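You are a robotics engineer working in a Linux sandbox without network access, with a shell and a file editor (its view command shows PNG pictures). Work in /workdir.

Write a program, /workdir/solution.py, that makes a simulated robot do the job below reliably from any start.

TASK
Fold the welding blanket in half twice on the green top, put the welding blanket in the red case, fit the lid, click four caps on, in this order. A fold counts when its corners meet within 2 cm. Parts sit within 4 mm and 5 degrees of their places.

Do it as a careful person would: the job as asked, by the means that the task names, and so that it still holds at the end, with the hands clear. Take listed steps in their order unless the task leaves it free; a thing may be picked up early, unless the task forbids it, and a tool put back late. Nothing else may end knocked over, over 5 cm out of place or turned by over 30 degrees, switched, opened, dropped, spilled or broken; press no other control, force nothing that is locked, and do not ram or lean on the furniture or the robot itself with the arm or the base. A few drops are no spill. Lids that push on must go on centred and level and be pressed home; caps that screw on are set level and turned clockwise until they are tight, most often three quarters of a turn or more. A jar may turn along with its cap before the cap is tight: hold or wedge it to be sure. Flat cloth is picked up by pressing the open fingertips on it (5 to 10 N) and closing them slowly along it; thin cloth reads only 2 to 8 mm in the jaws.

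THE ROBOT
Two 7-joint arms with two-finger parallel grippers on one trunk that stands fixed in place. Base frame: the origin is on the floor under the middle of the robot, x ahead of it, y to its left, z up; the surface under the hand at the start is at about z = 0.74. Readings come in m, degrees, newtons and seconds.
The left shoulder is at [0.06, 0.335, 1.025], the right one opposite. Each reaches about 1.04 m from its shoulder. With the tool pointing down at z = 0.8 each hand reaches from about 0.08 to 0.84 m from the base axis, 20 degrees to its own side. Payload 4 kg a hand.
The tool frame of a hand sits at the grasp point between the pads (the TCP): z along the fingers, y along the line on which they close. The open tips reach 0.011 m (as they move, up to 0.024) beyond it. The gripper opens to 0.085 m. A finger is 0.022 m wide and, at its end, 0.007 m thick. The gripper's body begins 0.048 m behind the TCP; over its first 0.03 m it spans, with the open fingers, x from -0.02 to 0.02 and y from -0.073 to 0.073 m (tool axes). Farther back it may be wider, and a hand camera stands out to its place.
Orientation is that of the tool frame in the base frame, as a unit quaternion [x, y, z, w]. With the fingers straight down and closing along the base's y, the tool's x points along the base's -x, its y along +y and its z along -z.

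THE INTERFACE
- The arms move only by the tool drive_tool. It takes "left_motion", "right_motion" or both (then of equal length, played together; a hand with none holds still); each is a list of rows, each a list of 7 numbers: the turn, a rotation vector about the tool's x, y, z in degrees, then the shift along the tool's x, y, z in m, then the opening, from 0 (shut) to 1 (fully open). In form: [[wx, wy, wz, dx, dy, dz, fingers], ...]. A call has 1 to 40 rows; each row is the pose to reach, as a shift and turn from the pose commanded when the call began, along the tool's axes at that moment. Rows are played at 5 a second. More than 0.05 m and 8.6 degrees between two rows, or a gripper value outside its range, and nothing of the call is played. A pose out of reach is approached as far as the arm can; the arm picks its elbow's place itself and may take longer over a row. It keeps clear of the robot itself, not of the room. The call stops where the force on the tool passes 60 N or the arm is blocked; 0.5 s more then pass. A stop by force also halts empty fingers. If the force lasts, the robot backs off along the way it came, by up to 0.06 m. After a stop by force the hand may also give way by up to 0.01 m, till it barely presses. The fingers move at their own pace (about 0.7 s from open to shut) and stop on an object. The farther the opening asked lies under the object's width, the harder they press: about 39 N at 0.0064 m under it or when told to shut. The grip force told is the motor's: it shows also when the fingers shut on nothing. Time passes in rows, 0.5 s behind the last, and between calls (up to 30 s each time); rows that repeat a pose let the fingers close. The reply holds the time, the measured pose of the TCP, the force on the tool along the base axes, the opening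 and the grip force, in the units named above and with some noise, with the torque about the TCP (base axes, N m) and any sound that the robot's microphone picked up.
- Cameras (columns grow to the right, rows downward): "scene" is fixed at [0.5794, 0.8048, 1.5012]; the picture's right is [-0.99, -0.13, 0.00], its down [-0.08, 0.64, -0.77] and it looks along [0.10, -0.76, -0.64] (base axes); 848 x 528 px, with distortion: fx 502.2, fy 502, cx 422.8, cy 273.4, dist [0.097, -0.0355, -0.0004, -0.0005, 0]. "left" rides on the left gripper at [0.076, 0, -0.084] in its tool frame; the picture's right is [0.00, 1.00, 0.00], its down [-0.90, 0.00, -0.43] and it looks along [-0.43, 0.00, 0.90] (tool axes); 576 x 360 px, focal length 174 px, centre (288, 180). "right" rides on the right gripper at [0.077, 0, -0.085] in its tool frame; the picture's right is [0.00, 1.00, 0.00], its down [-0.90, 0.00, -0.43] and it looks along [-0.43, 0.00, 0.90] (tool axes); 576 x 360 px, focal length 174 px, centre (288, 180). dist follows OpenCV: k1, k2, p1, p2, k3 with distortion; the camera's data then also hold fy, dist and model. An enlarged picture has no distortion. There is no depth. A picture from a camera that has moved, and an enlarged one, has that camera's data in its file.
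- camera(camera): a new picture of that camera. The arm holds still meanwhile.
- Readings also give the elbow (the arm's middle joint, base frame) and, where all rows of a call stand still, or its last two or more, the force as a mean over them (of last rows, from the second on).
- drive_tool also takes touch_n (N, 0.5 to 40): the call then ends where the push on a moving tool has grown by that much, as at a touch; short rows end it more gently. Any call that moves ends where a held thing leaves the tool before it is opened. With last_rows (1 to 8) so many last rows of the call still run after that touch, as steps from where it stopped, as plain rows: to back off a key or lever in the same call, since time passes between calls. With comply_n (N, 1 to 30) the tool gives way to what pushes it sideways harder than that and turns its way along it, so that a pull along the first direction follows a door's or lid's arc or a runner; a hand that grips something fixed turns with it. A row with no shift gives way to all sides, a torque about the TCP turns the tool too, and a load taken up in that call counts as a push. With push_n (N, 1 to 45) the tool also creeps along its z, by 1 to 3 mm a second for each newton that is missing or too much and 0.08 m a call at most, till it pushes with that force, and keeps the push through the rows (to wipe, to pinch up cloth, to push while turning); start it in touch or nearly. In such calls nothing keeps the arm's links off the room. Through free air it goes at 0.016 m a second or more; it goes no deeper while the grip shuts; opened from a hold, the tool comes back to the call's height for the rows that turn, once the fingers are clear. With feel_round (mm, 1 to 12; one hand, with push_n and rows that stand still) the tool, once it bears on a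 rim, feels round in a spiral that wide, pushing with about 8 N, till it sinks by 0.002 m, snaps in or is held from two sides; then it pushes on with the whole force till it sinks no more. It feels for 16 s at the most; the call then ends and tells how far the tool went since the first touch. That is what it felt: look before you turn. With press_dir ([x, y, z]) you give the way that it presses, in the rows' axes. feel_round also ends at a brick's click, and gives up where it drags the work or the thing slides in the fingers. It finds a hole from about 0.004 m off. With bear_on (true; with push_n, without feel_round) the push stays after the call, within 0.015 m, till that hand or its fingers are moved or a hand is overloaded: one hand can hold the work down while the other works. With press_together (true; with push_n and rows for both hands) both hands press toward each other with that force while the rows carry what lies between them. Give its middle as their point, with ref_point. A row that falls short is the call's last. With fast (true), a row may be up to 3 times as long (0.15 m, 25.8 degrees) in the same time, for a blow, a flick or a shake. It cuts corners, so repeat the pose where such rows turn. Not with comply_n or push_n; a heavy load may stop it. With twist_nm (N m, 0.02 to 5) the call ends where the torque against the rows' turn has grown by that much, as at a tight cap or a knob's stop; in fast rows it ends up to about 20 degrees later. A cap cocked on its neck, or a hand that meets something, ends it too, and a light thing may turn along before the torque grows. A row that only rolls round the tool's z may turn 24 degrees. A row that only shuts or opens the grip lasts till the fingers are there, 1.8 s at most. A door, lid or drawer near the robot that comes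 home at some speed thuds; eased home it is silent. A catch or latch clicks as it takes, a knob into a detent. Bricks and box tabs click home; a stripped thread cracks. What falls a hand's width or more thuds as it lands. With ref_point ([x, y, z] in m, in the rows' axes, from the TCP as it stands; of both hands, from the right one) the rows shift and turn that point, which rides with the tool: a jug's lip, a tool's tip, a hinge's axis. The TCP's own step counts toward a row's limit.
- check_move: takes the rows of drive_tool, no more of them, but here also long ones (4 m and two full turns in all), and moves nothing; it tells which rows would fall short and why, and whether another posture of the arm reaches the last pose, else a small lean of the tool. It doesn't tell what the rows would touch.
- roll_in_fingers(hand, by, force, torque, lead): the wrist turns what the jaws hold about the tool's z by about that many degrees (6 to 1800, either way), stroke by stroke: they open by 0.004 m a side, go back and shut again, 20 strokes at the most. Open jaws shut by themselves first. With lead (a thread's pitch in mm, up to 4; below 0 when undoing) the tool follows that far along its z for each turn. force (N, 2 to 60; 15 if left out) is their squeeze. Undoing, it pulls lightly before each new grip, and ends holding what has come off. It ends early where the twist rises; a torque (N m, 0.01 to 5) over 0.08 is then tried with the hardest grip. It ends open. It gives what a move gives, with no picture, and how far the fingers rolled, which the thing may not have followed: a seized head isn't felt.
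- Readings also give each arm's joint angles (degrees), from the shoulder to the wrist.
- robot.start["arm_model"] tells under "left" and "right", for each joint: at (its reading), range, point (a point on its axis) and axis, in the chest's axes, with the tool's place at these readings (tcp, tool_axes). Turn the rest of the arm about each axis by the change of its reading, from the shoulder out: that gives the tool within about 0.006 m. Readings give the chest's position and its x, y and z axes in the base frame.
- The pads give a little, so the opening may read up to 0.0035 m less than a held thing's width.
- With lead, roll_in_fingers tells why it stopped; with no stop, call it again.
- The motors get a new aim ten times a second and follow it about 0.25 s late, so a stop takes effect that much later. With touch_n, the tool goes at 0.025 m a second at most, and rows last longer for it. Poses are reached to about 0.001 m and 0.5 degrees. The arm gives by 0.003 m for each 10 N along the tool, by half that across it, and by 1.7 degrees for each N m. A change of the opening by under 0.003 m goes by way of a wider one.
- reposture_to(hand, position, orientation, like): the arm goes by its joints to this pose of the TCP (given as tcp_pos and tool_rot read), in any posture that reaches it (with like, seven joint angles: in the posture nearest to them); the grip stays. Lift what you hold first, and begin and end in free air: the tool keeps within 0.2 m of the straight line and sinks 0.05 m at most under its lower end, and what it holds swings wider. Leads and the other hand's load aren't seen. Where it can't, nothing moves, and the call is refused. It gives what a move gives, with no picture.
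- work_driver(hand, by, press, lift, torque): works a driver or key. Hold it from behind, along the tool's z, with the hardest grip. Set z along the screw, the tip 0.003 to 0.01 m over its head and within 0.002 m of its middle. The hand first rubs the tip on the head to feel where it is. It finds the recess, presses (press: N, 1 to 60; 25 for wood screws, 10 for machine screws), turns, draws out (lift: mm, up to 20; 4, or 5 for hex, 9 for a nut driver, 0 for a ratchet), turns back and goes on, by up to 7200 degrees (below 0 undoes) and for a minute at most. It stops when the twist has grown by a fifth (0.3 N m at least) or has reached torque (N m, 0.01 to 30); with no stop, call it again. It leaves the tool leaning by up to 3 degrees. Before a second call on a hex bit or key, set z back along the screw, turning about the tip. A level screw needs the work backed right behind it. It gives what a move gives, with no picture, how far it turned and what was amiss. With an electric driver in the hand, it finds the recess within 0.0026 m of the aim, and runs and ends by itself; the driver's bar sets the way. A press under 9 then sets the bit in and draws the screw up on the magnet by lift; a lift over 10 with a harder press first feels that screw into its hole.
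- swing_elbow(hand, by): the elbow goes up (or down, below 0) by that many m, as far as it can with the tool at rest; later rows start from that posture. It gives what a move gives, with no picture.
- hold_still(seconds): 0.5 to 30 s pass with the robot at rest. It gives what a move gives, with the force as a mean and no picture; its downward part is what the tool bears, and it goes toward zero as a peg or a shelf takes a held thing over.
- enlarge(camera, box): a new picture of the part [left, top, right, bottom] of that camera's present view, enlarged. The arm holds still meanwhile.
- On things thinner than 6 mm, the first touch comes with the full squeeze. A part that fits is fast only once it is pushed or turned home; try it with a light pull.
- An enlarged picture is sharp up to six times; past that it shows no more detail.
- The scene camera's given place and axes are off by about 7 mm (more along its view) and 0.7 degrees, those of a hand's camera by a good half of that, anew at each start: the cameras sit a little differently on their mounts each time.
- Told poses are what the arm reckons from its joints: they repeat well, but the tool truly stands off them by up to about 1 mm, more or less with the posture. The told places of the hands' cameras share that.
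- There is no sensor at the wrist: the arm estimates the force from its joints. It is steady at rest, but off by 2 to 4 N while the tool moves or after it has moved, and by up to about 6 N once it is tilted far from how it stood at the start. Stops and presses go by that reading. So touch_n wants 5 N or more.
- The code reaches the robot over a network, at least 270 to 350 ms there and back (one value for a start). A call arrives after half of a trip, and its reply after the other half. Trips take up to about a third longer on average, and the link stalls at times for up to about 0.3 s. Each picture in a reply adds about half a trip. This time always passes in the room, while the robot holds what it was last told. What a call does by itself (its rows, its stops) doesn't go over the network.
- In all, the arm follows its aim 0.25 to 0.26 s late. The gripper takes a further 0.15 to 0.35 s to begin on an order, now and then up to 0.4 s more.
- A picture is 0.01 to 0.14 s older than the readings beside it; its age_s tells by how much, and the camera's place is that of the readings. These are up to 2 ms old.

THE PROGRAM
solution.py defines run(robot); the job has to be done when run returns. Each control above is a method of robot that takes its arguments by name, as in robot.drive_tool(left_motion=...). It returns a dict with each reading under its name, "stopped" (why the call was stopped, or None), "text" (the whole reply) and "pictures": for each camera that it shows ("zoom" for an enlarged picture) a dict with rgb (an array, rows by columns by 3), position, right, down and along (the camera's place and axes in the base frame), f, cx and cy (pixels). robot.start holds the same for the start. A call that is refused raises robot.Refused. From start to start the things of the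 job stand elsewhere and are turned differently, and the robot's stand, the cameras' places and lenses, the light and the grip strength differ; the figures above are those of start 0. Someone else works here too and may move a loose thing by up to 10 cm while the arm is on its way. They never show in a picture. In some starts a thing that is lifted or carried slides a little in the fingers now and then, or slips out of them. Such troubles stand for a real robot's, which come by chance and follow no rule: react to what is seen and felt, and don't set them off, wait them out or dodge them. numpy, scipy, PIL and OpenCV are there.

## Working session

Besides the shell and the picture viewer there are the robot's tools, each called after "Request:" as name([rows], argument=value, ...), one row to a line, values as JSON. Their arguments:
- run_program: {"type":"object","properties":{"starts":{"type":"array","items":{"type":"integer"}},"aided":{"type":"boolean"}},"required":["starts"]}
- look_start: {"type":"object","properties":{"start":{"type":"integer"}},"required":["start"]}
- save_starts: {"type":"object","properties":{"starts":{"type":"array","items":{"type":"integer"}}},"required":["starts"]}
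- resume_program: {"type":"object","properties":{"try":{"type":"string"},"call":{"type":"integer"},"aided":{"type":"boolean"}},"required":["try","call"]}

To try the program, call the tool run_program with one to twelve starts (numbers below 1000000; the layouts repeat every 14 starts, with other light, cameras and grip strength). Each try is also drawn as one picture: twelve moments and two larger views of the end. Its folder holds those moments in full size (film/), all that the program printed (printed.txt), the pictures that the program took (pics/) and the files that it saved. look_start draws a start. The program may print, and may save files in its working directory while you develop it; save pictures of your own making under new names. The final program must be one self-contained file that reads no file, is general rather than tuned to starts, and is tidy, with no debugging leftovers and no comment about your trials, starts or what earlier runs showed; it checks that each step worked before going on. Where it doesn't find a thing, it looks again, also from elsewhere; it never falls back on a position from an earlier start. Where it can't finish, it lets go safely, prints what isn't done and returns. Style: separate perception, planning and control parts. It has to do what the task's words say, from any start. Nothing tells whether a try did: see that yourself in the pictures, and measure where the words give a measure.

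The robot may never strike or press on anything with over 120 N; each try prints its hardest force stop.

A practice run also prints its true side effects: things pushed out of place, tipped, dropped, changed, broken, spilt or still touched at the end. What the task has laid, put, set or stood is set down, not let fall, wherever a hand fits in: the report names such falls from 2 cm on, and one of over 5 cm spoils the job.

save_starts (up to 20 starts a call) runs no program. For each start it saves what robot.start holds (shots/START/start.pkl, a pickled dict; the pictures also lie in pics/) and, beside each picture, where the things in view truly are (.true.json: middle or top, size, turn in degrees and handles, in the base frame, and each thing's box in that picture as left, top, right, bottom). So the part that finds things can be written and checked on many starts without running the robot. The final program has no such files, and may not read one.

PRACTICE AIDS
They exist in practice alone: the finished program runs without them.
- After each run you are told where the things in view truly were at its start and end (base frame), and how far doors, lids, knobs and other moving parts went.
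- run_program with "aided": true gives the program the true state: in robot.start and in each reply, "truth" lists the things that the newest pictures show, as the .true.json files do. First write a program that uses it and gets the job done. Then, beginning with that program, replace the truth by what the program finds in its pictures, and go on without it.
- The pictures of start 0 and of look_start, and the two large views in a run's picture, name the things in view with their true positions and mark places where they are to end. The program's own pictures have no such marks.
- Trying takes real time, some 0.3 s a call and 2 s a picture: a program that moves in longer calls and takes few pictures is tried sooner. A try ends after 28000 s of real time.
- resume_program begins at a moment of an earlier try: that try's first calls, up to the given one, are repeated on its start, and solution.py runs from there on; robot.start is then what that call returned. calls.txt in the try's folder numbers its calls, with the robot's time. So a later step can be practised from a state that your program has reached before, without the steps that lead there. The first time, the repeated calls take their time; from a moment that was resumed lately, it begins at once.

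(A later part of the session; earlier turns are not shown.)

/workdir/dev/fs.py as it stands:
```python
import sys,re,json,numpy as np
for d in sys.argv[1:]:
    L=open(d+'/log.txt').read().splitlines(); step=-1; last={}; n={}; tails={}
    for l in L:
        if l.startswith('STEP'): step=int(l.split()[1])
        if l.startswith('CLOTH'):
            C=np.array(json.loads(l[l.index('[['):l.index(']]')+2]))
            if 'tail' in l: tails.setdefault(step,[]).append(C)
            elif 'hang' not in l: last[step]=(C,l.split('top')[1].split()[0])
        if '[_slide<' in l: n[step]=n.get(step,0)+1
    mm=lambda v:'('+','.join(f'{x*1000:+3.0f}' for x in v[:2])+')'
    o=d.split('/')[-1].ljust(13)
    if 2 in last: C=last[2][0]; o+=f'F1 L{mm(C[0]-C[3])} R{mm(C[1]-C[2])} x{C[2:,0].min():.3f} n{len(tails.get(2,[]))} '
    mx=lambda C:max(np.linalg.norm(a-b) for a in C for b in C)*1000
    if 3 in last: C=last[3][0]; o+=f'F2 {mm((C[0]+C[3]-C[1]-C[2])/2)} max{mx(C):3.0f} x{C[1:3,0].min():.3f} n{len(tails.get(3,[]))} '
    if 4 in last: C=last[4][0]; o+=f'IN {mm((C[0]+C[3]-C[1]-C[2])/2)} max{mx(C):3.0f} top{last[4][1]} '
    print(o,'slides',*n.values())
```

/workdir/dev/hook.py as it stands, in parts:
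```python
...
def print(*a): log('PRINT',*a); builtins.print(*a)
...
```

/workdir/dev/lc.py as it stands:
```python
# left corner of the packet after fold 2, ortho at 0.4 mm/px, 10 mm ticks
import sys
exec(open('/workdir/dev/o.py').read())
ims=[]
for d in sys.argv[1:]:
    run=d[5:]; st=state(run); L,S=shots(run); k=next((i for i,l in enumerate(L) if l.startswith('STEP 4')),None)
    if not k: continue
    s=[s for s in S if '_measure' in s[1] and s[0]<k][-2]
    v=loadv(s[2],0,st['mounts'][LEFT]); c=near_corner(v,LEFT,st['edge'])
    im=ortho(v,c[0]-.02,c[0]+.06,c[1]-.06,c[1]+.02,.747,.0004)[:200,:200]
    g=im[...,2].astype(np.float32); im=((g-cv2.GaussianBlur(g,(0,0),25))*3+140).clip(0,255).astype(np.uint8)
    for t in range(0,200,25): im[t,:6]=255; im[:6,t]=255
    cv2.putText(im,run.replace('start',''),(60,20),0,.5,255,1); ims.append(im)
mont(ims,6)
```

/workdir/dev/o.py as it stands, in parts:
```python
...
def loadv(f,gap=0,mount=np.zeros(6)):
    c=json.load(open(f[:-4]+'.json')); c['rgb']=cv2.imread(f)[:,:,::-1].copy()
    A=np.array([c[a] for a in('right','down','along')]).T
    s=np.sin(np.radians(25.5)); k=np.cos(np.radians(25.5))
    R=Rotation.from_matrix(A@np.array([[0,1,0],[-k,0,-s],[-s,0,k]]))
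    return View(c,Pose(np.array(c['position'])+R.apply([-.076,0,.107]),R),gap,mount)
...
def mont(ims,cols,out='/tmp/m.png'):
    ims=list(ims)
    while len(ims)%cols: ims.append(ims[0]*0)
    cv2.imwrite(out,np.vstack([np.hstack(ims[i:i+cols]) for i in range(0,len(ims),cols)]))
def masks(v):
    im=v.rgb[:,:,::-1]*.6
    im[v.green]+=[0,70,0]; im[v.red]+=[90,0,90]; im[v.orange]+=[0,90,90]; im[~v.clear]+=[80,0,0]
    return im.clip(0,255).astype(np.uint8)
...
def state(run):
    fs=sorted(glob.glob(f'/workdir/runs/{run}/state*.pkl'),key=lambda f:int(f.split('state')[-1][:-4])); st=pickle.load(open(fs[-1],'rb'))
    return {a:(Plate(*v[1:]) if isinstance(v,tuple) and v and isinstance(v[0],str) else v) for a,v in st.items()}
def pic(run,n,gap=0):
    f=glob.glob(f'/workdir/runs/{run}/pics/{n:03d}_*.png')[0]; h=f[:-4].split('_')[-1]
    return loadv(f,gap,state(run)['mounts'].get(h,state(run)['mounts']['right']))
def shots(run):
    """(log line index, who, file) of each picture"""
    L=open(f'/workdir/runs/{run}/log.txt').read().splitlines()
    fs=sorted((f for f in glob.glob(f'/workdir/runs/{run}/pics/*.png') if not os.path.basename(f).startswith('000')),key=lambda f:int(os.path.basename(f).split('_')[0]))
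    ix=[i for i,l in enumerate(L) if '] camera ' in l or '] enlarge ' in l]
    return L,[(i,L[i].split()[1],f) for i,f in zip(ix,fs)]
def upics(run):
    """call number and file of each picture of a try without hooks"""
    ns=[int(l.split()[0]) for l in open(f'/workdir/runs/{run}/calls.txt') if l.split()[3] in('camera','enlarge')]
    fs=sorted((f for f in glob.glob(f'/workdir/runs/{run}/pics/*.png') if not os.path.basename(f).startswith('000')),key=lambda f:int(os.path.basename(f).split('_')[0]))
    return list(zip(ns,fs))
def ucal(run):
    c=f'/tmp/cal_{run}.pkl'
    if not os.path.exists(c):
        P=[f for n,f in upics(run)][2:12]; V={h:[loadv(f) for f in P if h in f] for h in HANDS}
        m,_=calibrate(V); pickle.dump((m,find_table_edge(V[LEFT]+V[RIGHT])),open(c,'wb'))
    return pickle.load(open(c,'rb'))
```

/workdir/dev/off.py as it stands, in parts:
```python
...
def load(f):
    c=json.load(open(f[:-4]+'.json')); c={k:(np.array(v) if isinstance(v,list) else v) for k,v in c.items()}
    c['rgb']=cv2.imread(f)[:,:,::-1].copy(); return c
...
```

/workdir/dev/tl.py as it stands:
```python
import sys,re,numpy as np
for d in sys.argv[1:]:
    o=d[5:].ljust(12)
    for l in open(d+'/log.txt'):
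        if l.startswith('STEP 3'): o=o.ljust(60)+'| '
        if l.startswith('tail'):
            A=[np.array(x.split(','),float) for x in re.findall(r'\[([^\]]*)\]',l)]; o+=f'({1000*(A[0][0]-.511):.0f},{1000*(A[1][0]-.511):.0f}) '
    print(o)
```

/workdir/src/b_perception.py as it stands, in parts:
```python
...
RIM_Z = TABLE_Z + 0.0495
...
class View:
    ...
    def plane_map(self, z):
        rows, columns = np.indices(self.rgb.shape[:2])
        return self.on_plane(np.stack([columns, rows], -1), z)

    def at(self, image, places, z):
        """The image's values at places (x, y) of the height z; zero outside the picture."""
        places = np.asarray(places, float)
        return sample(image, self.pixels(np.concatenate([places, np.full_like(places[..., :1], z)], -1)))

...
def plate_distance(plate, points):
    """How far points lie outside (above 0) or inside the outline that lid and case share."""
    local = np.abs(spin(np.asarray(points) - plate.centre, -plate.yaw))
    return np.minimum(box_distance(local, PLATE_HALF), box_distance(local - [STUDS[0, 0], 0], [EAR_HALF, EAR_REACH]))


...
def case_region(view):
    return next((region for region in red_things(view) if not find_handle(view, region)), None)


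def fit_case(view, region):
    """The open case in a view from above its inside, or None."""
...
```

Request:
run_program(starts=[30,34,54,57,59,60,61,63], aided=true)

```text
start 30: the program ran to its end; ended at 360 s after 136 calls; force stops 0; side effects: none; picture: runs/067_start30/film.png
truly, at the start (base frame, m): welding blanket middle [0.723, -0.067, 0.741], its own corners [[0.513, 0.132, 0.741], [0.529, -0.269, 0.741], [0.926, -0.259, 0.741], [0.91, 0.141, 0.741]], 100% lying open; green top top [0.87, -0.05, 0.74], turned -90.0 degrees; blanket case top [0.715, -0.435, 0.744], turned -90.0 degrees; case lid middle [0.76, 0.354, 0.758], turned -6.0 degrees; black cap middle [0.563, 0.335, 0.748], turned 173.0 degrees; black cap middle [0.553, 0.262, 0.748], turned 1.0 degrees; black cap middle [0.534, 0.177, 0.748], turned -104.0 degrees; black cap middle [0.559, 0.464, 0.748], turned -56.0 degrees
truly, at the end (base frame, m): welding blanket middle [0.715, -0.431, 0.748], its own corners [[0.626, -0.523, 0.75], [0.621, -0.521, 0.745], [0.621, -0.524, 0.747], [0.622, -0.521, 0.749]], 26% lying open; green top top [0.87, -0.05, 0.74], turned -90.0 degrees; blanket case top [0.715, -0.435, 0.744], turned -90.0 degrees; case lid middle [0.76, 0.354, 0.758], turned -6.0 degrees; black cap middle [0.563, 0.335, 0.748], turned 173.0 degrees; black cap middle [0.534, 0.177, 0.748], turned -104.0 degrees; black cap middle [0.559, 0.464, 0.748], turned -56.0 degrees; red case middle [0.715, -0.435, 0.773], turned -90.0 degrees
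The job is done.

start 34: the program ran to its end; ended at 375 s after 146 calls; force stops 0; side effects: none; picture: runs/067_start34/film.png
truly, at the start (base frame, m): welding blanket middle [0.774, -0.01, 0.741], its own corners [[0.575, 0.201, 0.741], [0.569, -0.201, 0.741], [0.966, -0.214, 0.741], [0.973, 0.187, 0.741]], 100% lying open; green top top [0.87, 0.0, 0.74], turned -90.0 degrees; blanket case top [0.715, -0.385, 0.744], turned -90.0 degrees; case lid middle [0.767, 0.382, 0.758], turned 8.0 degrees; black cap middle [0.561, 0.417, 0.748], turned 135.0 degrees; black cap middle [0.552, 0.225, 0.748], turned -50.0 degrees; black cap middle [0.58, 0.365, 0.748], turned 39.0 degrees; black cap middle [0.543, 0.318, 0.748], turned -54.0 degrees
truly, at the end (base frame, m): welding blanket middle [0.714, -0.39, 0.748], its own corners [[0.626, -0.486, 0.75], [0.624, -0.483, 0.745], [0.626, -0.488, 0.746], [0.623, -0.481, 0.749]], 26% lying open; green top top [0.87, 0.0, 0.74], turned -90.0 degrees; blanket case top [0.715, -0.385, 0.744], turned -90.0 degrees; case lid middle [0.767, 0.382, 0.758], turned 8.0 degrees; black cap middle [0.561, 0.417, 0.748], turned 135.0 degrees; black cap middle [0.593, 0.285, 0.748], turned -43.0 degrees; black cap middle [0.58, 0.365, 0.748], turned 39.0 degrees; black cap middle [0.543, 0.318, 0.748], turned -54.0 degrees; red case middle [0.715, -0.385, 0.773], turned -90.0 degrees
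The job is done.

start 54: the program ran to its end; ended at 371 s after 145 calls; force stops 0; side effects: none; picture: runs/067_start54/film.png
truly, at the start (base frame, m): welding blanket middle [0.767, -0.128, 0.741], its own corners [[0.558, 0.073, 0.741], [0.571, -0.329, 0.741], [0.969, -0.322, 0.741], [0.956, 0.079, 0.741]], 100% lying open; green top top [0.87, -0.1, 0.74], turned -90.0 degrees; blanket case top [0.715, -0.485, 0.744], turned -90.0 degrees; case lid middle [0.774, 0.3, 0.758], turned -90.0 degrees; black cap middle [0.547, 0.131, 0.748], turned -64.0 degrees; black cap middle [0.671, 0.117, 0.748], turned 170.0 degrees; black cap middle [0.567, 0.279, 0.748], turned -137.0 degrees; black cap middle [0.585, 0.427, 0.748], turned 105.0 degrees
truly, at the end (base frame, m): welding blanket middle [0.711, -0.487, 0.748], its own corners [[0.623, -0.586, 0.75], [0.621, -0.579, 0.745], [0.623, -0.585, 0.746], [0.618, -0.583, 0.749]], 26% lying open; green top top [0.87, -0.1, 0.74], turned -90.0 degrees; blanket case top [0.715, -0.485, 0.744], turned -90.0 degrees; case lid middle [0.774, 0.3, 0.758], turned -90.0 degrees; black cap middle [0.63, 0.148, 0.748], turned -48.0 degrees; black cap middle [0.571, 0.204, 0.748], turned 176.0 degrees; black cap middle [0.567, 0.279, 0.748], turned -137.0 degrees; black cap middle [0.585, 0.427, 0.748], turned 105.0 degrees; red case middle [0.715, -0.485, 0.773], turned -90.0 degrees
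The job is done.

start 57: the program ran to its end; ended at 373 s after 134 calls; force stops 0; side effects: none; picture: runs/067_start57/film.png
truly, at the start (base frame, m): welding blanket middle [0.775, 0.091, 0.741], its own corners [[0.578, 0.303, 0.741], [0.569, -0.099, 0.741], [0.966, -0.114, 0.741], [0.975, 0.287, 0.741]], 100% lying open; green top top [0.87, 0.1, 0.74], turned -90.0 degrees; blanket case top [0.715, -0.285, 0.744], turned -90.0 degrees; case lid middle [0.76, 0.515, 0.758], turned 0.0 degrees; black cap middle [0.538, 0.43, 0.748], turned -79.0 degrees; black cap middle [0.583, 0.421, 0.748], turned 61.0 degrees; black cap middle [0.583, 0.555, 0.748], turned -127.0 degrees; black cap middle [0.547, 0.373, 0.748], turned 109.0 degrees
truly, at the end (base frame, m): welding blanket middle [0.712, -0.281, 0.748], its own corners [[0.625, -0.38, 0.752], [0.623, -0.371, 0.745], [0.626, -0.382, 0.747], [0.622, -0.381, 0.749]], 26% lying open; green top top [0.87, 0.1, 0.74], turned -90.0 degrees; blanket case top [0.715, -0.285, 0.744], turned -90.0 degrees; case lid middle [0.76, 0.515, 0.758], turned 0.0 degrees; black cap middle [0.538, 0.43, 0.748], turned -79.0 degrees; black cap middle [0.583, 0.421, 0.748], turned 61.0 degrees; black cap middle [0.583, 0.555, 0.748], turned -127.0 degrees; black cap middle [0.547, 0.373, 0.748], turned 109.0 degrees
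Trying to put it in the case: the blanket does not lie in the case.
The job is done.

start 59: the program ran to its end; ended at 354 s after 138 calls; force stops 0; side effects: none; picture: runs/067_start59/film.png
truly, at the start (base frame, m): welding blanket middle [0.76, 0.0, 0.741], its own corners [[0.55, 0.2, 0.741], [0.563, -0.201, 0.741], [0.961, -0.194, 0.741], [0.948, 0.207, 0.741]], 100% lying open; green top top [0.87, 0.0, 0.74], turned -90.0 degrees; blanket case top [0.715, -0.385, 0.744], turned -90.0 degrees; case lid middle [0.761, 0.382, 0.758], turned -86.0 degrees; black cap middle [0.566, 0.231, 0.748], turned 158.0 degrees; black cap middle [0.544, 0.284, 0.748], turned 124.0 degrees; black cap middle [0.531, 0.501, 0.748], turned 142.0 degrees; black cap middle [0.568, 0.396, 0.748], turned -152.0 degrees; red case middle [0.715, -0.385, 0.773], turned -90.0 degrees
truly, at the end (base frame, m): welding blanket middle [0.713, -0.389, 0.748], its own corners [[0.615, -0.476, 0.751], [0.616, -0.467, 0.745], [0.616, -0.474, 0.747], [0.611, -0.469, 0.748]], 26% lying open; blanket case top [0.715, -0.385, 0.744], turned -90.0 degrees; case lid middle [0.761, 0.382, 0.758], turned -86.0 degrees; black cap middle [0.566, 0.231, 0.748], turned 158.0 degrees; black cap middle [0.544, 0.284, 0.748], turned 124.0 degrees; black cap middle [0.531, 0.501, 0.748], turned 142.0 degrees; black cap middle [0.568, 0.396, 0.748], turned -152.0 degrees; red case middle [0.715, -0.385, 0.773], turned -90.0 degrees
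The job is done.

start 60: the program ran to its end; ended at 339 s after 133 calls; force stops 0; side effects: none; picture: runs/067_start60/film.png
truly, at the start (base frame, m): welding blanket middle [0.741, -0.014, 0.741], its own corners [[0.522, 0.175, 0.741], [0.556, -0.225, 0.741], [0.953, -0.197, 0.741], [0.918, 0.202, 0.741]], 100% lying open; green top top [0.87, 0.0, 0.74], turned -90.0 degrees; blanket case top [0.715, -0.385, 0.744], turned -90.0 degrees; case lid middle [0.771, 0.431, 0.758], turned -90.0 degrees; black cap middle [0.571, 0.295, 0.748], turned 29.0 degrees; black cap middle [0.68, 0.226, 0.748], turned 118.0 degrees; black cap middle [0.583, 0.382, 0.748], turned -35.0 degrees; black cap middle [0.738, 0.247, 0.748], turned -61.0 degrees; red case middle [0.715, -0.385, 0.773], turned -90.0 degrees
truly, at the end (base frame, m): welding blanket middle [0.714, -0.386, 0.748], its own corners [[0.625, -0.482, 0.75], [0.624, -0.478, 0.745], [0.625, -0.484, 0.746], [0.623, -0.483, 0.748]], 26% lying open; green top top [0.87, 0.0, 0.74], turned -90.0 degrees; blanket case top [0.715, -0.385, 0.744], turned -90.0 degrees; case lid middle [0.771, 0.431, 0.758], turned -90.0 degrees; black cap middle [0.571, 0.295, 0.748], turned 29.0 degrees; black cap middle [0.68, 0.226, 0.748], turned 118.0 degrees; black cap middle [0.583, 0.382, 0.748], turned -35.0 degrees; black cap middle [0.738, 0.247, 0.748], turned -61.0 degrees; red case middle [0.715, -0.385, 0.773], turned -90.0 degrees
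The job is done.

start 61: the program ran to its end; ended at 357 s after 133 calls; force stops 0; side effects: none; picture: runs/067_start61/film.png
truly, at the start (base frame, m): welding blanket middle [0.757, -0.017, 0.741], its own corners [[0.569, 0.203, 0.741], [0.543, -0.197, 0.741], [0.939, -0.23, 0.741], [0.965, 0.17, 0.741]], 100% lying open; green top top [0.87, 0.0, 0.74], turned -90.0 degrees; blanket case top [0.715, -0.385, 0.744], turned -90.0 degrees; case lid middle [0.757, 0.378, 0.758], turned -174.0 degrees; black cap middle [0.553, 0.28, 0.748], turned 63.0 degrees; black cap middle [0.581, 0.429, 0.748], turned 166.0 degrees; black cap middle [0.579, 0.328, 0.748], turned -141.0 degrees; black cap middle [0.587, 0.487, 0.748], turned 91.0 degrees; red case middle [0.715, -0.385, 0.773], turned -90.0 degrees
truly, at the end (base frame, m): welding blanket middle [0.713, -0.388, 0.748], its own corners [[0.622, -0.481, 0.75], [0.619, -0.476, 0.745], [0.62, -0.483, 0.746], [0.618, -0.482, 0.748]], 26% lying open; green top top [0.87, 0.0, 0.74], turned -90.0 degrees; blanket case top [0.715, -0.385, 0.744], turned -90.0 degrees; case lid middle [0.757, 0.378, 0.758], turned -174.0 degrees; black cap middle [0.553, 0.28, 0.748], turned 63.0 degrees; black cap middle [0.581, 0.429, 0.748], turned 166.0 degrees; black cap middle [0.579, 0.328, 0.748], turned -141.0 degrees; black cap middle [0.587, 0.487, 0.748], turned 91.0 degrees; red case middle [0.715, -0.385, 0.773], turned -90.0 degrees
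The job is done.

start 63: the program ran to its end; ended at 344 s after 132 calls; force stops 0; side effects: none; picture: runs/067_start63/film.png
truly, at the start (base frame, m): welding blanket middle [0.776, 0.008, 0.741], its own corners [[0.571, 0.213, 0.741], [0.576, -0.189, 0.741], [0.974, -0.19, 0.741], [0.969, 0.211, 0.744]], 100% lying open; green top top [0.87, 0.0, 0.74], turned -90.0 degrees; blanket case top [0.715, -0.385, 0.744], turned -90.0 degrees; case lid middle [0.778, 0.442, 0.758], turned 169.0 degrees; black cap middle [0.568, 0.316, 0.748], turned -48.0 degrees; black cap middle [0.572, 0.364, 0.748], turned 37.0 degrees; black cap middle [0.613, 0.228, 0.748], turned -64.0 degrees; black cap middle [0.558, 0.452, 0.748], turned -134.0 degrees
truly, at the end (base frame, m): welding blanket middle [0.715, -0.389, 0.748], its own corners [[0.621, -0.481, 0.75], [0.619, -0.475, 0.745], [0.621, -0.482, 0.745], [0.618, -0.48, 0.748]], 26% lying open; green top top [0.87, 0.0, 0.74], turned -90.0 degrees; blanket case top [0.715, -0.385, 0.744], turned -90.0 degrees; case lid middle [0.778, 0.442, 0.758], turned 169.0 degrees; black cap middle [0.568, 0.316, 0.748], turned -48.0 degrees; black cap middle [0.572, 0.364, 0.748], turned 37.0 degrees; black cap middle [0.558, 0.452, 0.748], turned -134.0 degrees; red case middle [0.715, -0.385, 0.773], turned -90.0 degrees
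The job is done.
```

```bash
cd /workdir && python3 dev/fs.py runs/067*; python3 dev/tl.py runs/067*; python3 dev/yerr.py runs/067*; python3 dev/lc.py runs/067*
```

```text
067_start30  F1 L( -1, -2) R( -2, +3) x0.514 n2 F2 ( +1, +0) max  8 x0.535 n1 IN ( +3, +1) max  7 top0.771  slides 1 1 1
067_start34  F1 L( -3, -1) R( -3, +3) x0.536 n1 F2 ( -3, +4) max 10 x0.547 n1 IN ( -0, +2) max  8 top0.772  slides 1 2 1
067_start54  F1 L( -2, -3) R( -1, +3) x0.523 n2 F2 ( -3, -1) max  9 x0.537 n1 IN ( -1, -3) max  9 top0.772  slides 1 1 1
067_start57  F1 L( +2, -5) R( +2, +2) x0.515 n1 F2 ( -4, -2) max 12 x0.541 n1 IN ( -5, -1) max 13 top0.766  slides 1 1 1
067_start59  F1 L( -4, -2) R( +0, +1) x0.517 n1 F2 ( -3, -3) max 12 x0.544 n3 IN ( -3, -2) max 11 top0.773  slides 1 1 1
067_start60  F1 L( +0, -2) R( +2, +2) x0.533 n1 F2 ( -2, -1) max  9 x0.543 n1 IN ( -1, -2) max  6 top0.771  slides 1 1 1
067_start61  F1 L( +0, -4) R( -2, +2) x0.516 n1 F2 ( +1, -3) max  8 x0.533 n1 IN ( +1, -2) max  8 top0.77  slides 1 2 1
067_start63  F1 L( +0, -3) R( +2, +2) x0.523 n1 F2 ( -3, -3) max 10 x0.547 n1 IN ( -1, -2) max  8 top0.771  slides 1 1 1
067_start30 (-16,4) (-0,22)                                 | (7,20) 
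067_start34 (24,31)                                         | (12,35) 
067_start54 (1,-4) (17,13)                                  | (11,24) 
067_start57 (2,9)                                           | (26,28) 
067_start59 (5,28)                                          | (-4,16) (-3,17) (11,28) 
067_start60 (21,32)                                         | (20,31) 
067_start61 (11,6)                                          | (5,20) 
067_start63 (12,33)                                         | (20,35) 
run | near meas, true(0,3) | tail: meas first/last, true(1,2) | held rel hand (0,3) | hand y lay | final held rel hand | final tail - tail true | err
067_30  near-true ( +0, -2) cor ( +0) | tailmeas-mid ( -3) shear ( +6) | held (-25,-22) move ( -2) fin (-30,-28) tailmove ( -2, -3) err ( +0) nomove ( +4) skew (+14)
067_34  near-true ( -0, -4) cor ( +1) | tailmeas-mid ( -3) shear ( +7) | held (-25,-21) move ( -0) fin (-29,-25) tailmove ( -3, -3) err ( +4) nomove ( +4) skew (+23)
067_54  near-true ( -0, -3) cor ( -1) | tailmeas-mid ( -4) shear ( +8) | held (-25,-22) move ( -4) fin (-29,-25) tailmove ( -1, -1) err ( -1) nomove ( +6) skew (+14)
067_57  near-true ( -2, -2) cor ( -0) | tailmeas-mid ( -8) shear (+14) | held (-21,-19) move ( +2) fin (-20,-20) tailmove ( +1, +3) err ( -2) nomove ( -2) skew ( +2)
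067_59  near-true ( -0, -5) cor ( -1) | tailmeas-mid ( -6) shear (+10) | held (-26,-21) move (-17) fin (-30,-24) tailmove ( -2, -1) err ( -2) nomove (+16) skew (+18)
067_60  near-true ( -2, -3) cor ( -0) | tailmeas-mid ( -5) shear ( +9) | held (-23,-22) move ( -6) fin (-27,-26) tailmove ( -1, -1) err ( -1) nomove ( +8) skew (+11)
067_61  near-true ( -2, -2) cor ( -2) | tailmeas-mid ( -6) shear ( +9) | held (-24,-24) move ( -8) fin (-27,-27) tailmove ( -2, +0) err ( -2) nomove ( +8) skew (+16)
067_63  near-true ( -2, -3) cor ( +0) | tailmeas-mid ( -5) shear (+11) | held (-26,-24) move ( -3) fin (-29,-28) tailmove ( -2, -1) err ( -2) nomove ( +2) skew (+15)
```

View /tmp/m.png

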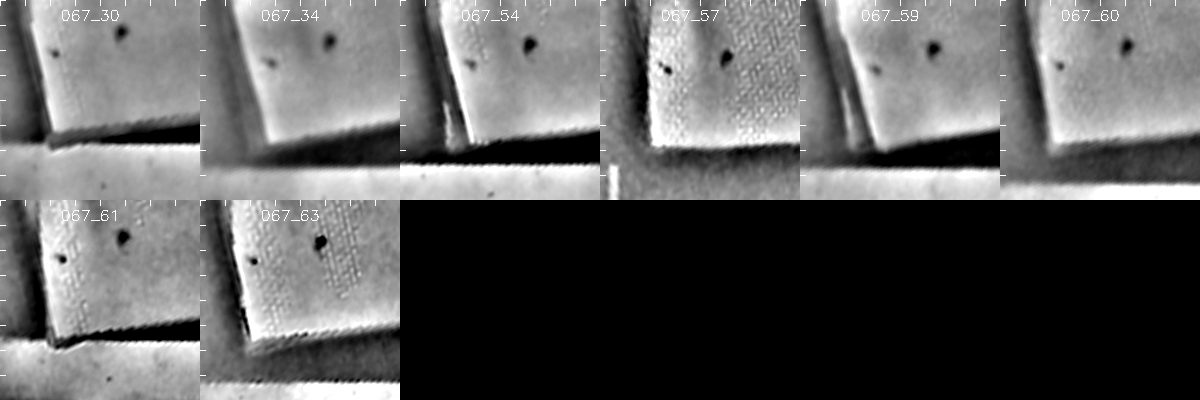

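```bash
cd /workdir && tail -22 runs/067_start57/log.txt | cut -c1-260; ls runs/067_start57/pics | tail -6; grep -n "def blanket_inside" -A22 src/b_perception.py; cat dev/o.py
```

```text
126 [_lay_in_case<stow<go] t=344.8 r=463 l [0.5099 0.3777 0.9403] F[1.2, 3.2, -0.5] w0.0171 g0 J[-88, 64, -65, 115, 152, -34, 27]
RECKON 1.1 0.28
127 [_reposture<reposture<travel] t=354.3 r=467 l [0.5801 0.5502 0.9804] F[1.2, 1.2, 0.2] w0.0171 g0 J[-44, 29, -28, 81, 9, 58, 17]
128 [follow<travel<rest] t=356.4 r=468 l [0.4497 0.5503 0.9803] F[1.7, 0.4, 0.9] w0.0 g18 J[-60, 14, -30, 102, 0, 51, 31]
RECKON 0.5 0.24
RECKON 0.7 0.17
129 [_reposture<reposture<travel] t=364.0 r=471 r [ 0.5804 -0.4185  0.9522] F[0.2, -1.1, -0.3] w0.0171 g0 J[-37, 23, -33, 98, 12, 42, 4]
130 [follow<travel<look_from] t=366.3 r=472 r [ 0.652  -0.2907  0.9519] F[0.7, 0.5, 0.0] w0.0 g18 J[-13, 30, -26, 86, 19, 46, -14]
RECKON 0.5 0.08
131 [picture<view<look_from] camera right
area 1.3268 2
PRINT Trying to put it in the case: the blanket does not lie in the case.
STEP 4 put it in the case after call 131
RECKON 0.5 0.08
132 [follow<travel<look_from] t=368.6 r=474 r [ 0.6519 -0.2909  0.9519] F[1.3, 0.2, -0.9] w0.0 g19 J[-13, 30, -26, 86, 19, 46, -14]
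RECKON 0.5 0.1
133 [picture<view<look_from] camera right
area 1.2306 0
RECKON 0.5 0.1
134 [follow<travel<rest] t=372.6 r=477 r [ 0.4497 -0.5504  0.9799] F[0.8, 0.7, 0.9] w0.0 g19 J[-61, 15, -32, 102, 0, 52, 31]
RECKON 0.5 0.13
PRINT The job is done.
154_right.json
154_right.png
165_right.json
165_right.png
167_right.json
167_right.png
384:def blanket_inside(view, case):
385-    """Whether the packet lies spread in the case with nothing of it on or beyond the rim."""
386-    cloth = ndimage.binary_opening(view.orange & on_table(view), iterations=2)
387-    inset = -plate_distance(case, view.plane_map(RIM_Z))
388-    area = hull_area(np.vstack([case.centre, view.plane_map(CLOTH_Z + 0.01)[cloth & (inset > 0)]]))
389-    log('area',area / (BLANKET_SIDE / 2) ** 2, np.sum(cloth & (np.abs(inset) < 0.004)))
390-    return 0.75 < area / (BLANKET_SIDE / 2) ** 2 < 1.3 and np.sum(cloth & (np.abs(inset) < 0.004)) < 20
391-
392-
393-def find_stud(view, expected):
394-    """The bare stud near the expected place, seen from above as a small spot in the red ear; or None."""
395-    labels, count = ndimage.label(ndimage.binary_fill_holes(view.red) & ~view.red)
396-    spots = [view.on_plane(np.argwhere(labels == label)[:, ::-1], STUD_TOP_Z - 0.002) for label in range(1, count + 1)]
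397-    studs = [spot for spot in spots
398-             if len(spot) > 5 and spot.std(0).max() < 0.004 and length(spot.mean(0) - expected) < 0.02]
399-    return max(studs, key=len).mean(0) if studs else None
400-
401-
402-def stud_is_bare(view, stud):
403-    """Whether the lid's red ear shows round the stud."""
404-    disc = stud + np.sqrt(np.linspace(0, 1, 10))[:, None, None] * 0.01 * CIRCLE
405-    log('share',view.at(view.red & ~dark_on_red(view), disc, SEATED_LID_Z + CAP_HEIGHT / 2).mean())
406-    return view.at(view.red & ~dark_on_red(view), disc, SEATED_LID_Z + CAP_HEIGHT / 2).mean() > 0.4
import glob,json,pickle,time,os
for f in sorted(glob.glob('/workdir/src/*.py')): exec(compile(open(f).read(),f,'exec'))
np.set_printoptions(precision=4, suppress=True, linewidth=200)
def loadv(f,gap=0,mount=np.zeros(6)):
    c=json.load(open(f[:-4]+'.json')); c['rgb']=cv2.imread(f)[:,:,::-1].copy()
    A=np.array([c[a] for a in('right','down','along')]).T
    s=np.sin(np.radians(25.5)); k=np.cos(np.radians(25.5))
    R=Rotation.from_matrix(A@np.array([[0,1,0],[-k,0,-s],[-s,0,k]]))
    return View(c,Pose(np.array(c['position'])+R.apply([-.076,0,.107]),R),gap,mount)
def ortho(v,x0,x1,y0,y1,z,s=.001):
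    X,Y=np.meshgrid(np.arange(x1,x0,-s),np.arange(y1,y0,-s),indexing='ij')
    u=v.pixels(np.stack([X,Y,X*0+z],-1)).astype(np.float32)
    return cv2.remap(v.rgb,u[...,0],u[...,1],cv2.INTER_CUBIC).clip(0,255).astype(np.uint8)[:,:,::-1].copy()
def mont(ims,cols,out='/tmp/m.png'):
    ims=list(ims)
    while len(ims)%cols: ims.append(ims[0]*0)
    cv2.imwrite(out,np.vstack([np.hstack(ims[i:i+cols]) for i in range(0,len(ims),cols)]))
def masks(v):
    im=v.rgb[:,:,::-1]*.6
    im[v.green]+=[0,70,0]; im[v.red]+=[90,0,90]; im[v.orange]+=[0,90,90]; im[~v.clear]+=[80,0,0]
    return im.clip(0,255).astype(np.uint8)
Plate.__repr__=lambda p:f'P({p.centre} {p.yaw:.1f} z{p.z:.4f} t{p.tilt.as_rotvec(degrees=True)[:2].round(1)})'
def state(run):
    fs=sorted(glob.glob(f'/workdir/runs/{run}/state*.pkl'),key=lambda f:int(f.split('state')[-1][:-4])); st=pickle.load(open(fs[-1],'rb'))
    return {a:(Plate(*v[1:]) if isinstance(v,tuple) and v and isinstance(v[0],str) else v) for a,v in st.items()}
def pic(run,n,gap=0):
    f=glob.glob(f'/workdir/runs/{run}/pics/{n:03d}_*.png')[0]; h=f[:-4].split('_')[-1]
    return loadv(f,gap,state(run)['mounts'].get(h,state(run)['mounts']['right']))
def shots(run):
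    """(log line index, who, file) of each picture"""
    L=open(f'/workdir/runs/{run}/log.txt').read().splitlines()
    fs=sorted((f for f in glob.glob(f'/workdir/runs/{run}/pics/*.png') if not os.path.basename(f).startswith('000')),key=lambda f:int(os.path.basename(f).split('_')[0]))
    ix=[i for i,l in enumerate(L) if '] camera ' in l or '] enlarge ' in l]
    return L,[(i,L[i].split()[1],f) for i,f in zip(ix,fs)]
def upics(run):
    """call number and file of each picture of a try without hooks"""
    ns=[int(l.split()[0]) for l in open(f'/workdir/runs/{run}/calls.txt') if l.split()[3] in('camera','enlarge')]
    fs=sorted((f for f in glob.glob(f'/workdir/runs/{run}/pics/*.png') if not os.path.basename(f).startswith('000')),key=lambda f:int(os.path.basename(f).split('_')[0]))
    return list(zip(ns,fs))
def ucal(run):
    c=f'/tmp/cal_{run}.pkl'
    if not os.path.exists(c):
        P=[f for n,f in upics(run)][2:12]; V={h:[loadv(f) for f in P if h in f] for h in HANDS}
        m,_=calibrate(V); pickle.dump((m,find_table_edge(V[LEFT]+V[RIGHT])),open(c,'wb'))
    return pickle.load(open(c,'rb'))
```

```bash
cd /workdir && grep -h "^area" runs/06[4-7]*/log.txt | awk '$2>0.5{printf "%s/%s ",$2,$3}'; python3 - <<'E'
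exec(open('dev/o.py').read())
log=lambda *a:None
ims=[]
for r,n in(('067_start57',165),('067_start57',167)):
    v=pic(r,n); ims+=[v.rgb[:,:,::-1].clip(0,255).astype(np.uint8),masks(v)]
mont(ims,2)
E
grep -n "class View" -A75 src/b_perception.py
```

```text
1.0372/0 1.0311/0 1.0109/0 1.0353/0 1.0212/0 1.0516/0 1.0391/0 1.0293/0 1.1281/0 1.0279/0 1.2573/0 1.0568/0 1.0448/0 1.0645/0 1.0890/0 1.0189/0 1.0437/0 1.0232/0 1.1439/0 1.0027/0 1.0501/0 1.1224/0 1.0359/0 1.0272/0 1.0210/0 1.0327/0 1.3268/2 1.2306/0 1.0158/0 1.0367/0 1.1305/0 1.0308/0 28:class View:
29-    """A hand camera's picture, sorted by colour, with the camera's place corrected for its mount."""
30-
31-    def __init__(self, picture, hand_pose, finger_gap, mount=np.zeros(6)):
32-        self.rgb = np.asarray(picture["rgb"], np.float32)
33-        self.focal, self.middle = picture["f"], vec(picture["cx"], picture["cy"]) - 0.5
34-        self.told_origin = vec(*picture["position"])
35-        self.told_axes = np.array([picture[axis] for axis in ("right", "down", "along")], float).T
36-        self.correct(mount)
37-        self.clear = self._beside_fingers(hand_pose, finger_gap)
38-        smooth = cv2.GaussianBlur(self.rgb, (0, 0), 0.8) + 4
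39-        self.light = smooth.max(2)
40-        self.redness = np.log(smooth[..., 0] / smooth[..., 1])
41-        self.yellowness = np.log(smooth[..., 1] / smooth[..., 2])
42-        self.green = self.clear & (self.redness < 0.02) & (self.yellowness > 0.1) & (self.light > 40)
43-        self.red = self.clear & (self.redness > 0.42) & (self.yellowness < 0.5 * self.redness)
44-        self.orange = self.clear & (self.redness > 0.3) & ~self.red & (self.light > 60)
45-
46-    def correct(self, mount):
47-        """Takes the mount's error: a turn and a shift, both in the camera's axes."""
48-        self.axes = self.told_axes @ Rotation.from_rotvec(mount[:3]).as_matrix()
49-        self.origin = self.told_origin + self.told_axes @ mount[3:]
50-
51-    def _beside_fingers(self, pose, gap):
52-        half = gap / 2
53-        flank = np.array([[0.011, half + 0.008, 0.001], [0.013, half + 0.011, -0.03],
54-                          [0.019, 0.9 * half + 0.034, -0.05], [0.02, 0.4 * half + 0.058, -0.078], [0.02, 0.08, -0.12]])
55-        outline = self.pixels(pose.tip + pose.rot.apply(np.vstack([flank, flank[::-1] * [1, -1, 1]])))
56-        hand = cv2.fillPoly(np.zeros(self.rgb.shape[:2], np.uint8), [np.round(outline).astype(np.int32)], 1)
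57-        return cv2.dilate(hand, np.ones((9, 9), np.uint8)) == 0
58-
59-    def pixels(self, points):
60-        local = (np.asarray(points) - self.origin) @ self.axes
61-        return local[..., :2] / np.maximum(local[..., 2:], 1e-3) * self.focal + self.middle
62-
63-    def rays(self, pixels):
64-        return (np.asarray(pixels, float) - self.middle) / self.focal @ self.axes[:, :2].T + self.axes[:, 2]
65-
66-    def on_plane(self, pixels, z):
67-        return ray_hits(self.origin, self.rays(pixels), z)
68-
69-    def plane_map(self, z):
70-        rows, columns = np.indices(self.rgb.shape[:2])
71-        return self.on_plane(np.stack([columns, rows], -1), z)
72-
73-    def at(self, image, places, z):
74-        """The image's values at places (x, y) of the height z; zero outside the picture."""
75-        places = np.asarray(places, float)
76-        return sample(image, self.pixels(np.concatenate([places, np.full_like(places[..., :1], z)], -1)))
77-
78-    def border(self, inside, outside):
79-        """Pixels, to a fraction, where one region borders on another, and the way out at each."""
80-        contours, _ = cv2.findContours(inside.astype(np.uint8), cv2.RETR_LIST, cv2.CHAIN_APPROX_NONE)
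81-        pixels = np.vstack([np.zeros((0, 2)), *[contour[:, 0] for contour in contours]])
82-        soft = cv2.GaussianBlur(inside.astype(np.float32), (0, 0), 1.5)
83-        out = -np.stack([sample(slope, pixels) for slope in np.gradient(soft)[::-1]], -1)
84-        out /= length(out)[:, None] + 1e-9
85-        real = (sample(outside, pixels + 4 * out) > 0.5) & (sample(inside, pixels - 2 * out) > 0.5)
86-        pixels, out = pixels[real], out[real]
87-        steps = np.arange(-2.25, 3.5, 0.5)
88-        line = pixels[:, None] + steps[:, None] * out[:, None]
89-        colours = np.stack([sample(self.rgb[..., channel], line) for channel in range(3)], -1)
90-        colours -= colours[:, -1:].copy()
91-        share = (colours * colours[:, :1]).sum(2) / ((colours[:, :1] ** 2).sum(2) + 1e-6)
92-        return pixels + (0.5 * share.clip(0, 1).sum(1, keepdims=True) - 2.5) * out, out
93-
94-    def outline(self, inside, outside, z):
95-        """The border of a flat region at the height z, as places and outward directions."""
96-        pixels, out = self.border(inside, outside)
97-        places = self.on_plane(pixels, z)
98-        normals = spin(self.on_plane(pixels + spin(out, 90), z) - places, 90)
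99-        return places, normals / (length(normals)[:, None] + 1e-12)
100-
101-
102-def ray_hits(origin, rays, z):
103-    """The x and y at which downward rays pass the height z."""
```

View /tmp/m.png

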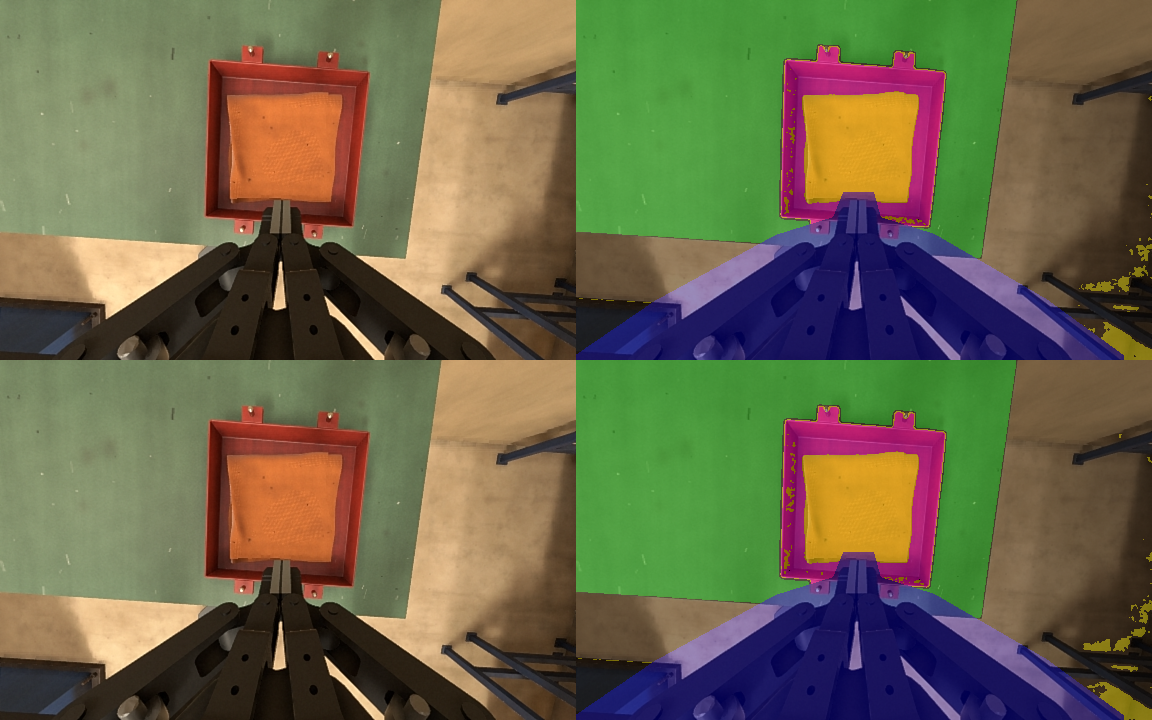

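```bash
cd /workdir && cat > /tmp/t.py <<'E'
exec(open('dev/o.py').read())
log=lambda *a:None
seen={}
for d in sorted(glob.glob('runs/0[3-6]*_start*'))[::-1]:
    r=d[5:]; s=int(r.split('start')[1].split('_')[0]) if r.split('start')[1].isdigit() else None
    if s is None or s in seen: continue
    try:
        if os.path.exists(d+'/log.txt'):
            L,S=shots(r); ix=[i for i,l in enumerate(L) if l.startswith('CLOTH stowed') or (l.startswith('area') and float(l.split()[1])>.7)]
            if not ix: continue
            f=[f for i,w,f in S if i<ix[-1]][-1]; m=state(r)['mounts']['right']
            fs=[f]
        else:
            m=ucal(r)[0]['right']; fs=[f for n,f in upics(r) if 'right' in f and n>100]
        for f in fs:
            c=json.load(open(f[:-4]+'.json'))
            if c['position'][1]>-.25 or not 1.05<c['position'][2]<1.1: continue
            v=loadv(f,0,m); reg=case_region(v)
            case=reg is not None and fit_case(v,reg)
            if case and v.at(v.orange,case.centre[None],.75)[0]>.5: seen[s]=(f,m,case); break
    except Exception as e: print(r,repr(e))
pickle.dump({s:(f,m,tuple(c)) for s,(f,m,c) in seen.items()},open('/tmp/stowed.pkl','wb'))
for s,(f,m,case) in sorted(seen.items()):
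    v=loadv(f,0,m); inset=-plate_distance(case,v.plane_map(RIM_Z)); q=v.yellowness/v.redness
    b=v.clear&(inset>.07); w=v.clear&(inset>.004)&(inset<.025)
    print(s,'blanket',np.percentile(q[b],[2,50]).round(2),int(np.median(v.light[b])),'case',np.percentile(q[w],[50,98]).round(2),np.percentile(v.light[w],[50,98]).round(), 'y',np.median(v.yellowness[b]).round(2),np.percentile(v.yellowness[w],[50,98]).round(2),'r',np.median(v.redness[b]).round(2),np.percentile(v.redness[w],[2,50]).round(2))
E
python3 /tmp/t.py
```

```text
1 blanket [1.06 1.13] 184 case [0.3  0.57] [118. 164.] y 0.7 [0.34 0.7 ] r 0.62 [0.62 1.14]
2 blanket [1.   1.06] 200 case [0.26 0.48] [115. 181.] y 0.64 [0.28 0.57] r 0.6 [0.54 1.1 ]
3 blanket [0.9  0.97] 193 case [0.24 0.46] [114. 173.] y 0.61 [0.27 0.59] r 0.63 [0.63 1.14]
7 blanket [1.1  1.17] 206 case [0.31 0.59] [122. 183.] y 0.68 [0.34 0.72] r 0.58 [0.6  1.12]
8 blanket [1.   1.05] 179 case [0.26 0.47] [110. 167.] y 0.65 [0.29 0.59] r 0.62 [0.66 1.12]
12 blanket [0.98 1.04] 171 case [0.28 0.49] [106. 164.] y 0.67 [0.32 0.64] r 0.65 [0.63 1.16]
13 blanket [1.   1.06] 167 case [0.3  0.52] [101. 162.] y 0.69 [0.34 0.66] r 0.66 [0.64 1.16]
14 blanket [0.91 0.97] 169 case [0.21 0.41] [ 93. 150.] y 0.58 [0.23 0.51] r 0.6 [0.58 1.11]
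15 blanket [0.95 1.02] 187 case [0.26 0.47] [114. 169.] y 0.64 [0.29 0.62] r 0.62 [0.6  1.12]
16 blanket [0.99 1.05] 157 case [0.26 0.45] [ 87. 143.] y 0.65 [0.3  0.57] r 0.61 [0.69 1.14]
17 blanket [1.03 1.09] 170 case [0.31 0.55] [ 97. 152.] y 0.7 [0.35 0.68] r 0.64 [0.61 1.15]
18 blanket [0.88 0.94] 164 case [0.2  0.39] [ 92. 147.] y 0.57 [0.22 0.49] r 0.61 [0.54 1.13]
19 blanket [1.02 1.08] 198 case [0.26 0.46] [123. 182.] y 0.64 [0.29 0.57] r 0.59 [0.51 1.12]
20 blanket [1.06 1.13] 158 case [0.25 0.48] [ 89. 144.] y 0.61 [0.26 0.54] r 0.54 [0.51 1.06]
21 blanket [1.   1.06] 184 case [0.27 0.47] [108. 164.] y 0.65 [0.3 0.6] r 0.62 [0.62 1.13]
22 blanket [1.04 1.1 ] 203 case [0.26 0.45] [132. 187.] y 0.65 [0.29 0.54] r 0.59 [0.43 1.12]
23 blanket [0.92 0.99] 162 case [0.27 0.47] [ 98. 148.] y 0.66 [0.3 0.6] r 0.67 [0.58 1.16]
24 blanket [0.96 1.02] 191 case [0.29 0.53] [122. 178.] y 0.7 [0.34 0.7 ] r 0.69 [0.75 1.2 ]
25 blanket [1.04 1.1 ] 195 case [0.31 0.51] [117. 172.] y 0.7 [0.37 0.67] r 0.64 [0.62 1.18]
26 blanket [1.   1.07] 210 case [0.21 0.45] [130. 200.] y 0.59 [0.21 0.51] r 0.55 [0.59 1.02]
27 blanket [1.02 1.07] 166 case [0.27 0.47] [103. 158.] y 0.65 [0.3  0.59] r 0.61 [0.67 1.11]
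28 blanket [0.97 1.02] 177 case [0.27 0.47] [102. 162.] y 0.66 [0.3  0.61] r 0.64 [0.61 1.16]
29 blanket [1.08 1.17] 194 case [0.25 0.51] [121. 177.] y 0.61 [0.27 0.62] r 0.53 [0.51 1.08]
30 blanket [0.99 1.03] 217 case [0.28 0.45] [121. 205.] y 0.67 [0.31 0.58] r 0.64 [0.63 1.14]
31 blanket [1.   1.05] 200 case [0.26 0.46] [118. 179.] y 0.66 [0.3  0.59] r 0.63 [0.56 1.15]
32 blanket [1.   1.07] 229 case [0.24 0.46] [144. 199.] y 0.61 [0.25 0.51] r 0.57 [0.51 1.08]
33 blanket [0.99 1.04] 183 case [0.26 0.46] [107. 160.] y 0.64 [0.29 0.57] r 0.62 [0.6  1.13]
34 blanket [0.98 1.04] 180 case [0.3  0.48] [ 99. 158.] y 0.69 [0.35 0.65] r 0.66 [0.65 1.18]
35 blanket [0.9  0.96] 215 case [0.17 0.36] [133. 192.] y 0.54 [0.18 0.4 ] r 0.56 [0.57 1.06]
36 blanket [0.97 1.02] 178 case [0.26 0.47] [110. 168.] y 0.65 [0.29 0.59] r 0.64 [0.61 1.13]
37 blanket [0.98 1.04] 199 case [0.26 0.47] [121. 174.] y 0.63 [0.29 0.59] r 0.6 [0.59 1.12]
38 blanket [1.   1.07] 152 case [0.25 0.5 ] [ 98. 136.] y 0.63 [0.26 0.53] r 0.59 [0.49 1.09]
39 blanket [1.12 1.18] 160 case [0.33 0.54] [ 94. 144.] y 0.69 [0.37 0.67] r 0.59 [0.57 1.13]
40 blanket [0.96 1.01] 206 case [0.26 0.49] [129. 194.] y 0.65 [0.3  0.62] r 0.64 [0.65 1.18]
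41 blanket [0.95 1.02] 169 case [0.26 0.49] [104. 154.] y 0.65 [0.28 0.59] r 0.63 [0.61 1.14]
42 blanket [1.04 1.09] 162 case [0.32 0.52] [ 98. 145.] y 0.71 [0.37 0.68] r 0.65 [0.65 1.18]
43 blanket [0.91 0.97] 181 case [0.23 0.42] [107. 166.] y 0.61 [0.26 0.55] r 0.63 [0.6  1.14]
44 blanket [1.04 1.11] 185 case [0.29 0.49] [112. 171.] y 0.68 [0.31 0.61] r 0.61 [0.48 1.11]
45 blanket [1.03 1.08] 195 case [0.29 0.48] [114. 176.] y 0.68 [0.33 0.62] r 0.63 [0.63 1.15]
46 blanket [0.92 0.99] 189 case [0.26 0.48] [109. 166.] y 0.64 [0.29 0.63] r 0.64 [0.63 1.14]
47 blanket [1.05 1.12] 219 case [0.29 0.49] [124. 192.] y 0.66 [0.31 0.62] r 0.59 [0.59 1.12]
48 blanket [0.98 1.03] 179 case [0.26 0.46] [106. 158.] y 0.65 [0.29 0.58] r 0.63 [0.68 1.12]
49 blanket [1.03 1.09] 165 case [0.24 0.45] [ 92. 147.] y 0.59 [0.25 0.53] r 0.54 [0.57 1.05]
50 blanket [0.96 1.01] 165 case [0.27 0.47] [101. 158.] y 0.67 [0.31 0.61] r 0.66 [0.7  1.16]
51 blanket [0.89 0.95] 154 case [0.23 0.39] [ 91. 139.] y 0.62 [0.26 0.53] r 0.65 [0.72 1.16]
52 blanket [0.95 1.  ] 209 case [0.27 0.47] [131. 194.] y 0.67 [0.3 0.6] r 0.68 [0.69 1.16]
53 blanket [0.88 0.93] 200 case [0.23 0.41] [126. 179.] y 0.62 [0.26 0.54] r 0.67 [0.72 1.15]
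54 blanket [0.98 1.03] 228 case [0.21 0.39] [142. 215.] y 0.59 [0.23 0.47] r 0.58 [0.55 1.07]
55 blanket [0.21 0.27] 122 case [0.27 0.6 ] [ 97. 135.] y 0.2 [0.32 0.67] r 0.76 [0.48 1.21]
56 blanket [1.05 1.13] 163 case [0.27 0.49] [ 89. 148.] y 0.64 [0.29 0.6 ] r 0.57 [0.55 1.07]
57 blanket [1.09 1.14] 215 case [0.32 0.52] [128. 191.] y 0.69 [0.35 0.67] r 0.61 [0.6  1.13]
59 blanket [0.99 1.05] 231 case [0.24 0.41] [138. 204.] y 0.61 [0.26 0.5 ] r 0.58 [0.56 1.12]
60 blanket [1.   1.05] 194 case [0.25 0.45] [114. 175.] y 0.62 [0.27 0.56] r 0.59 [0.61 1.09]
61 blanket [1.07 1.13] 207 case [0.27 0.51] [120. 185.] y 0.64 [0.28 0.59] r 0.56 [0.63 1.06]
63 blanket [1.   1.07] 170 case [0.29 0.51] [ 97. 150.] y 0.66 [0.33 0.68] r 0.62 [0.58 1.15]
```

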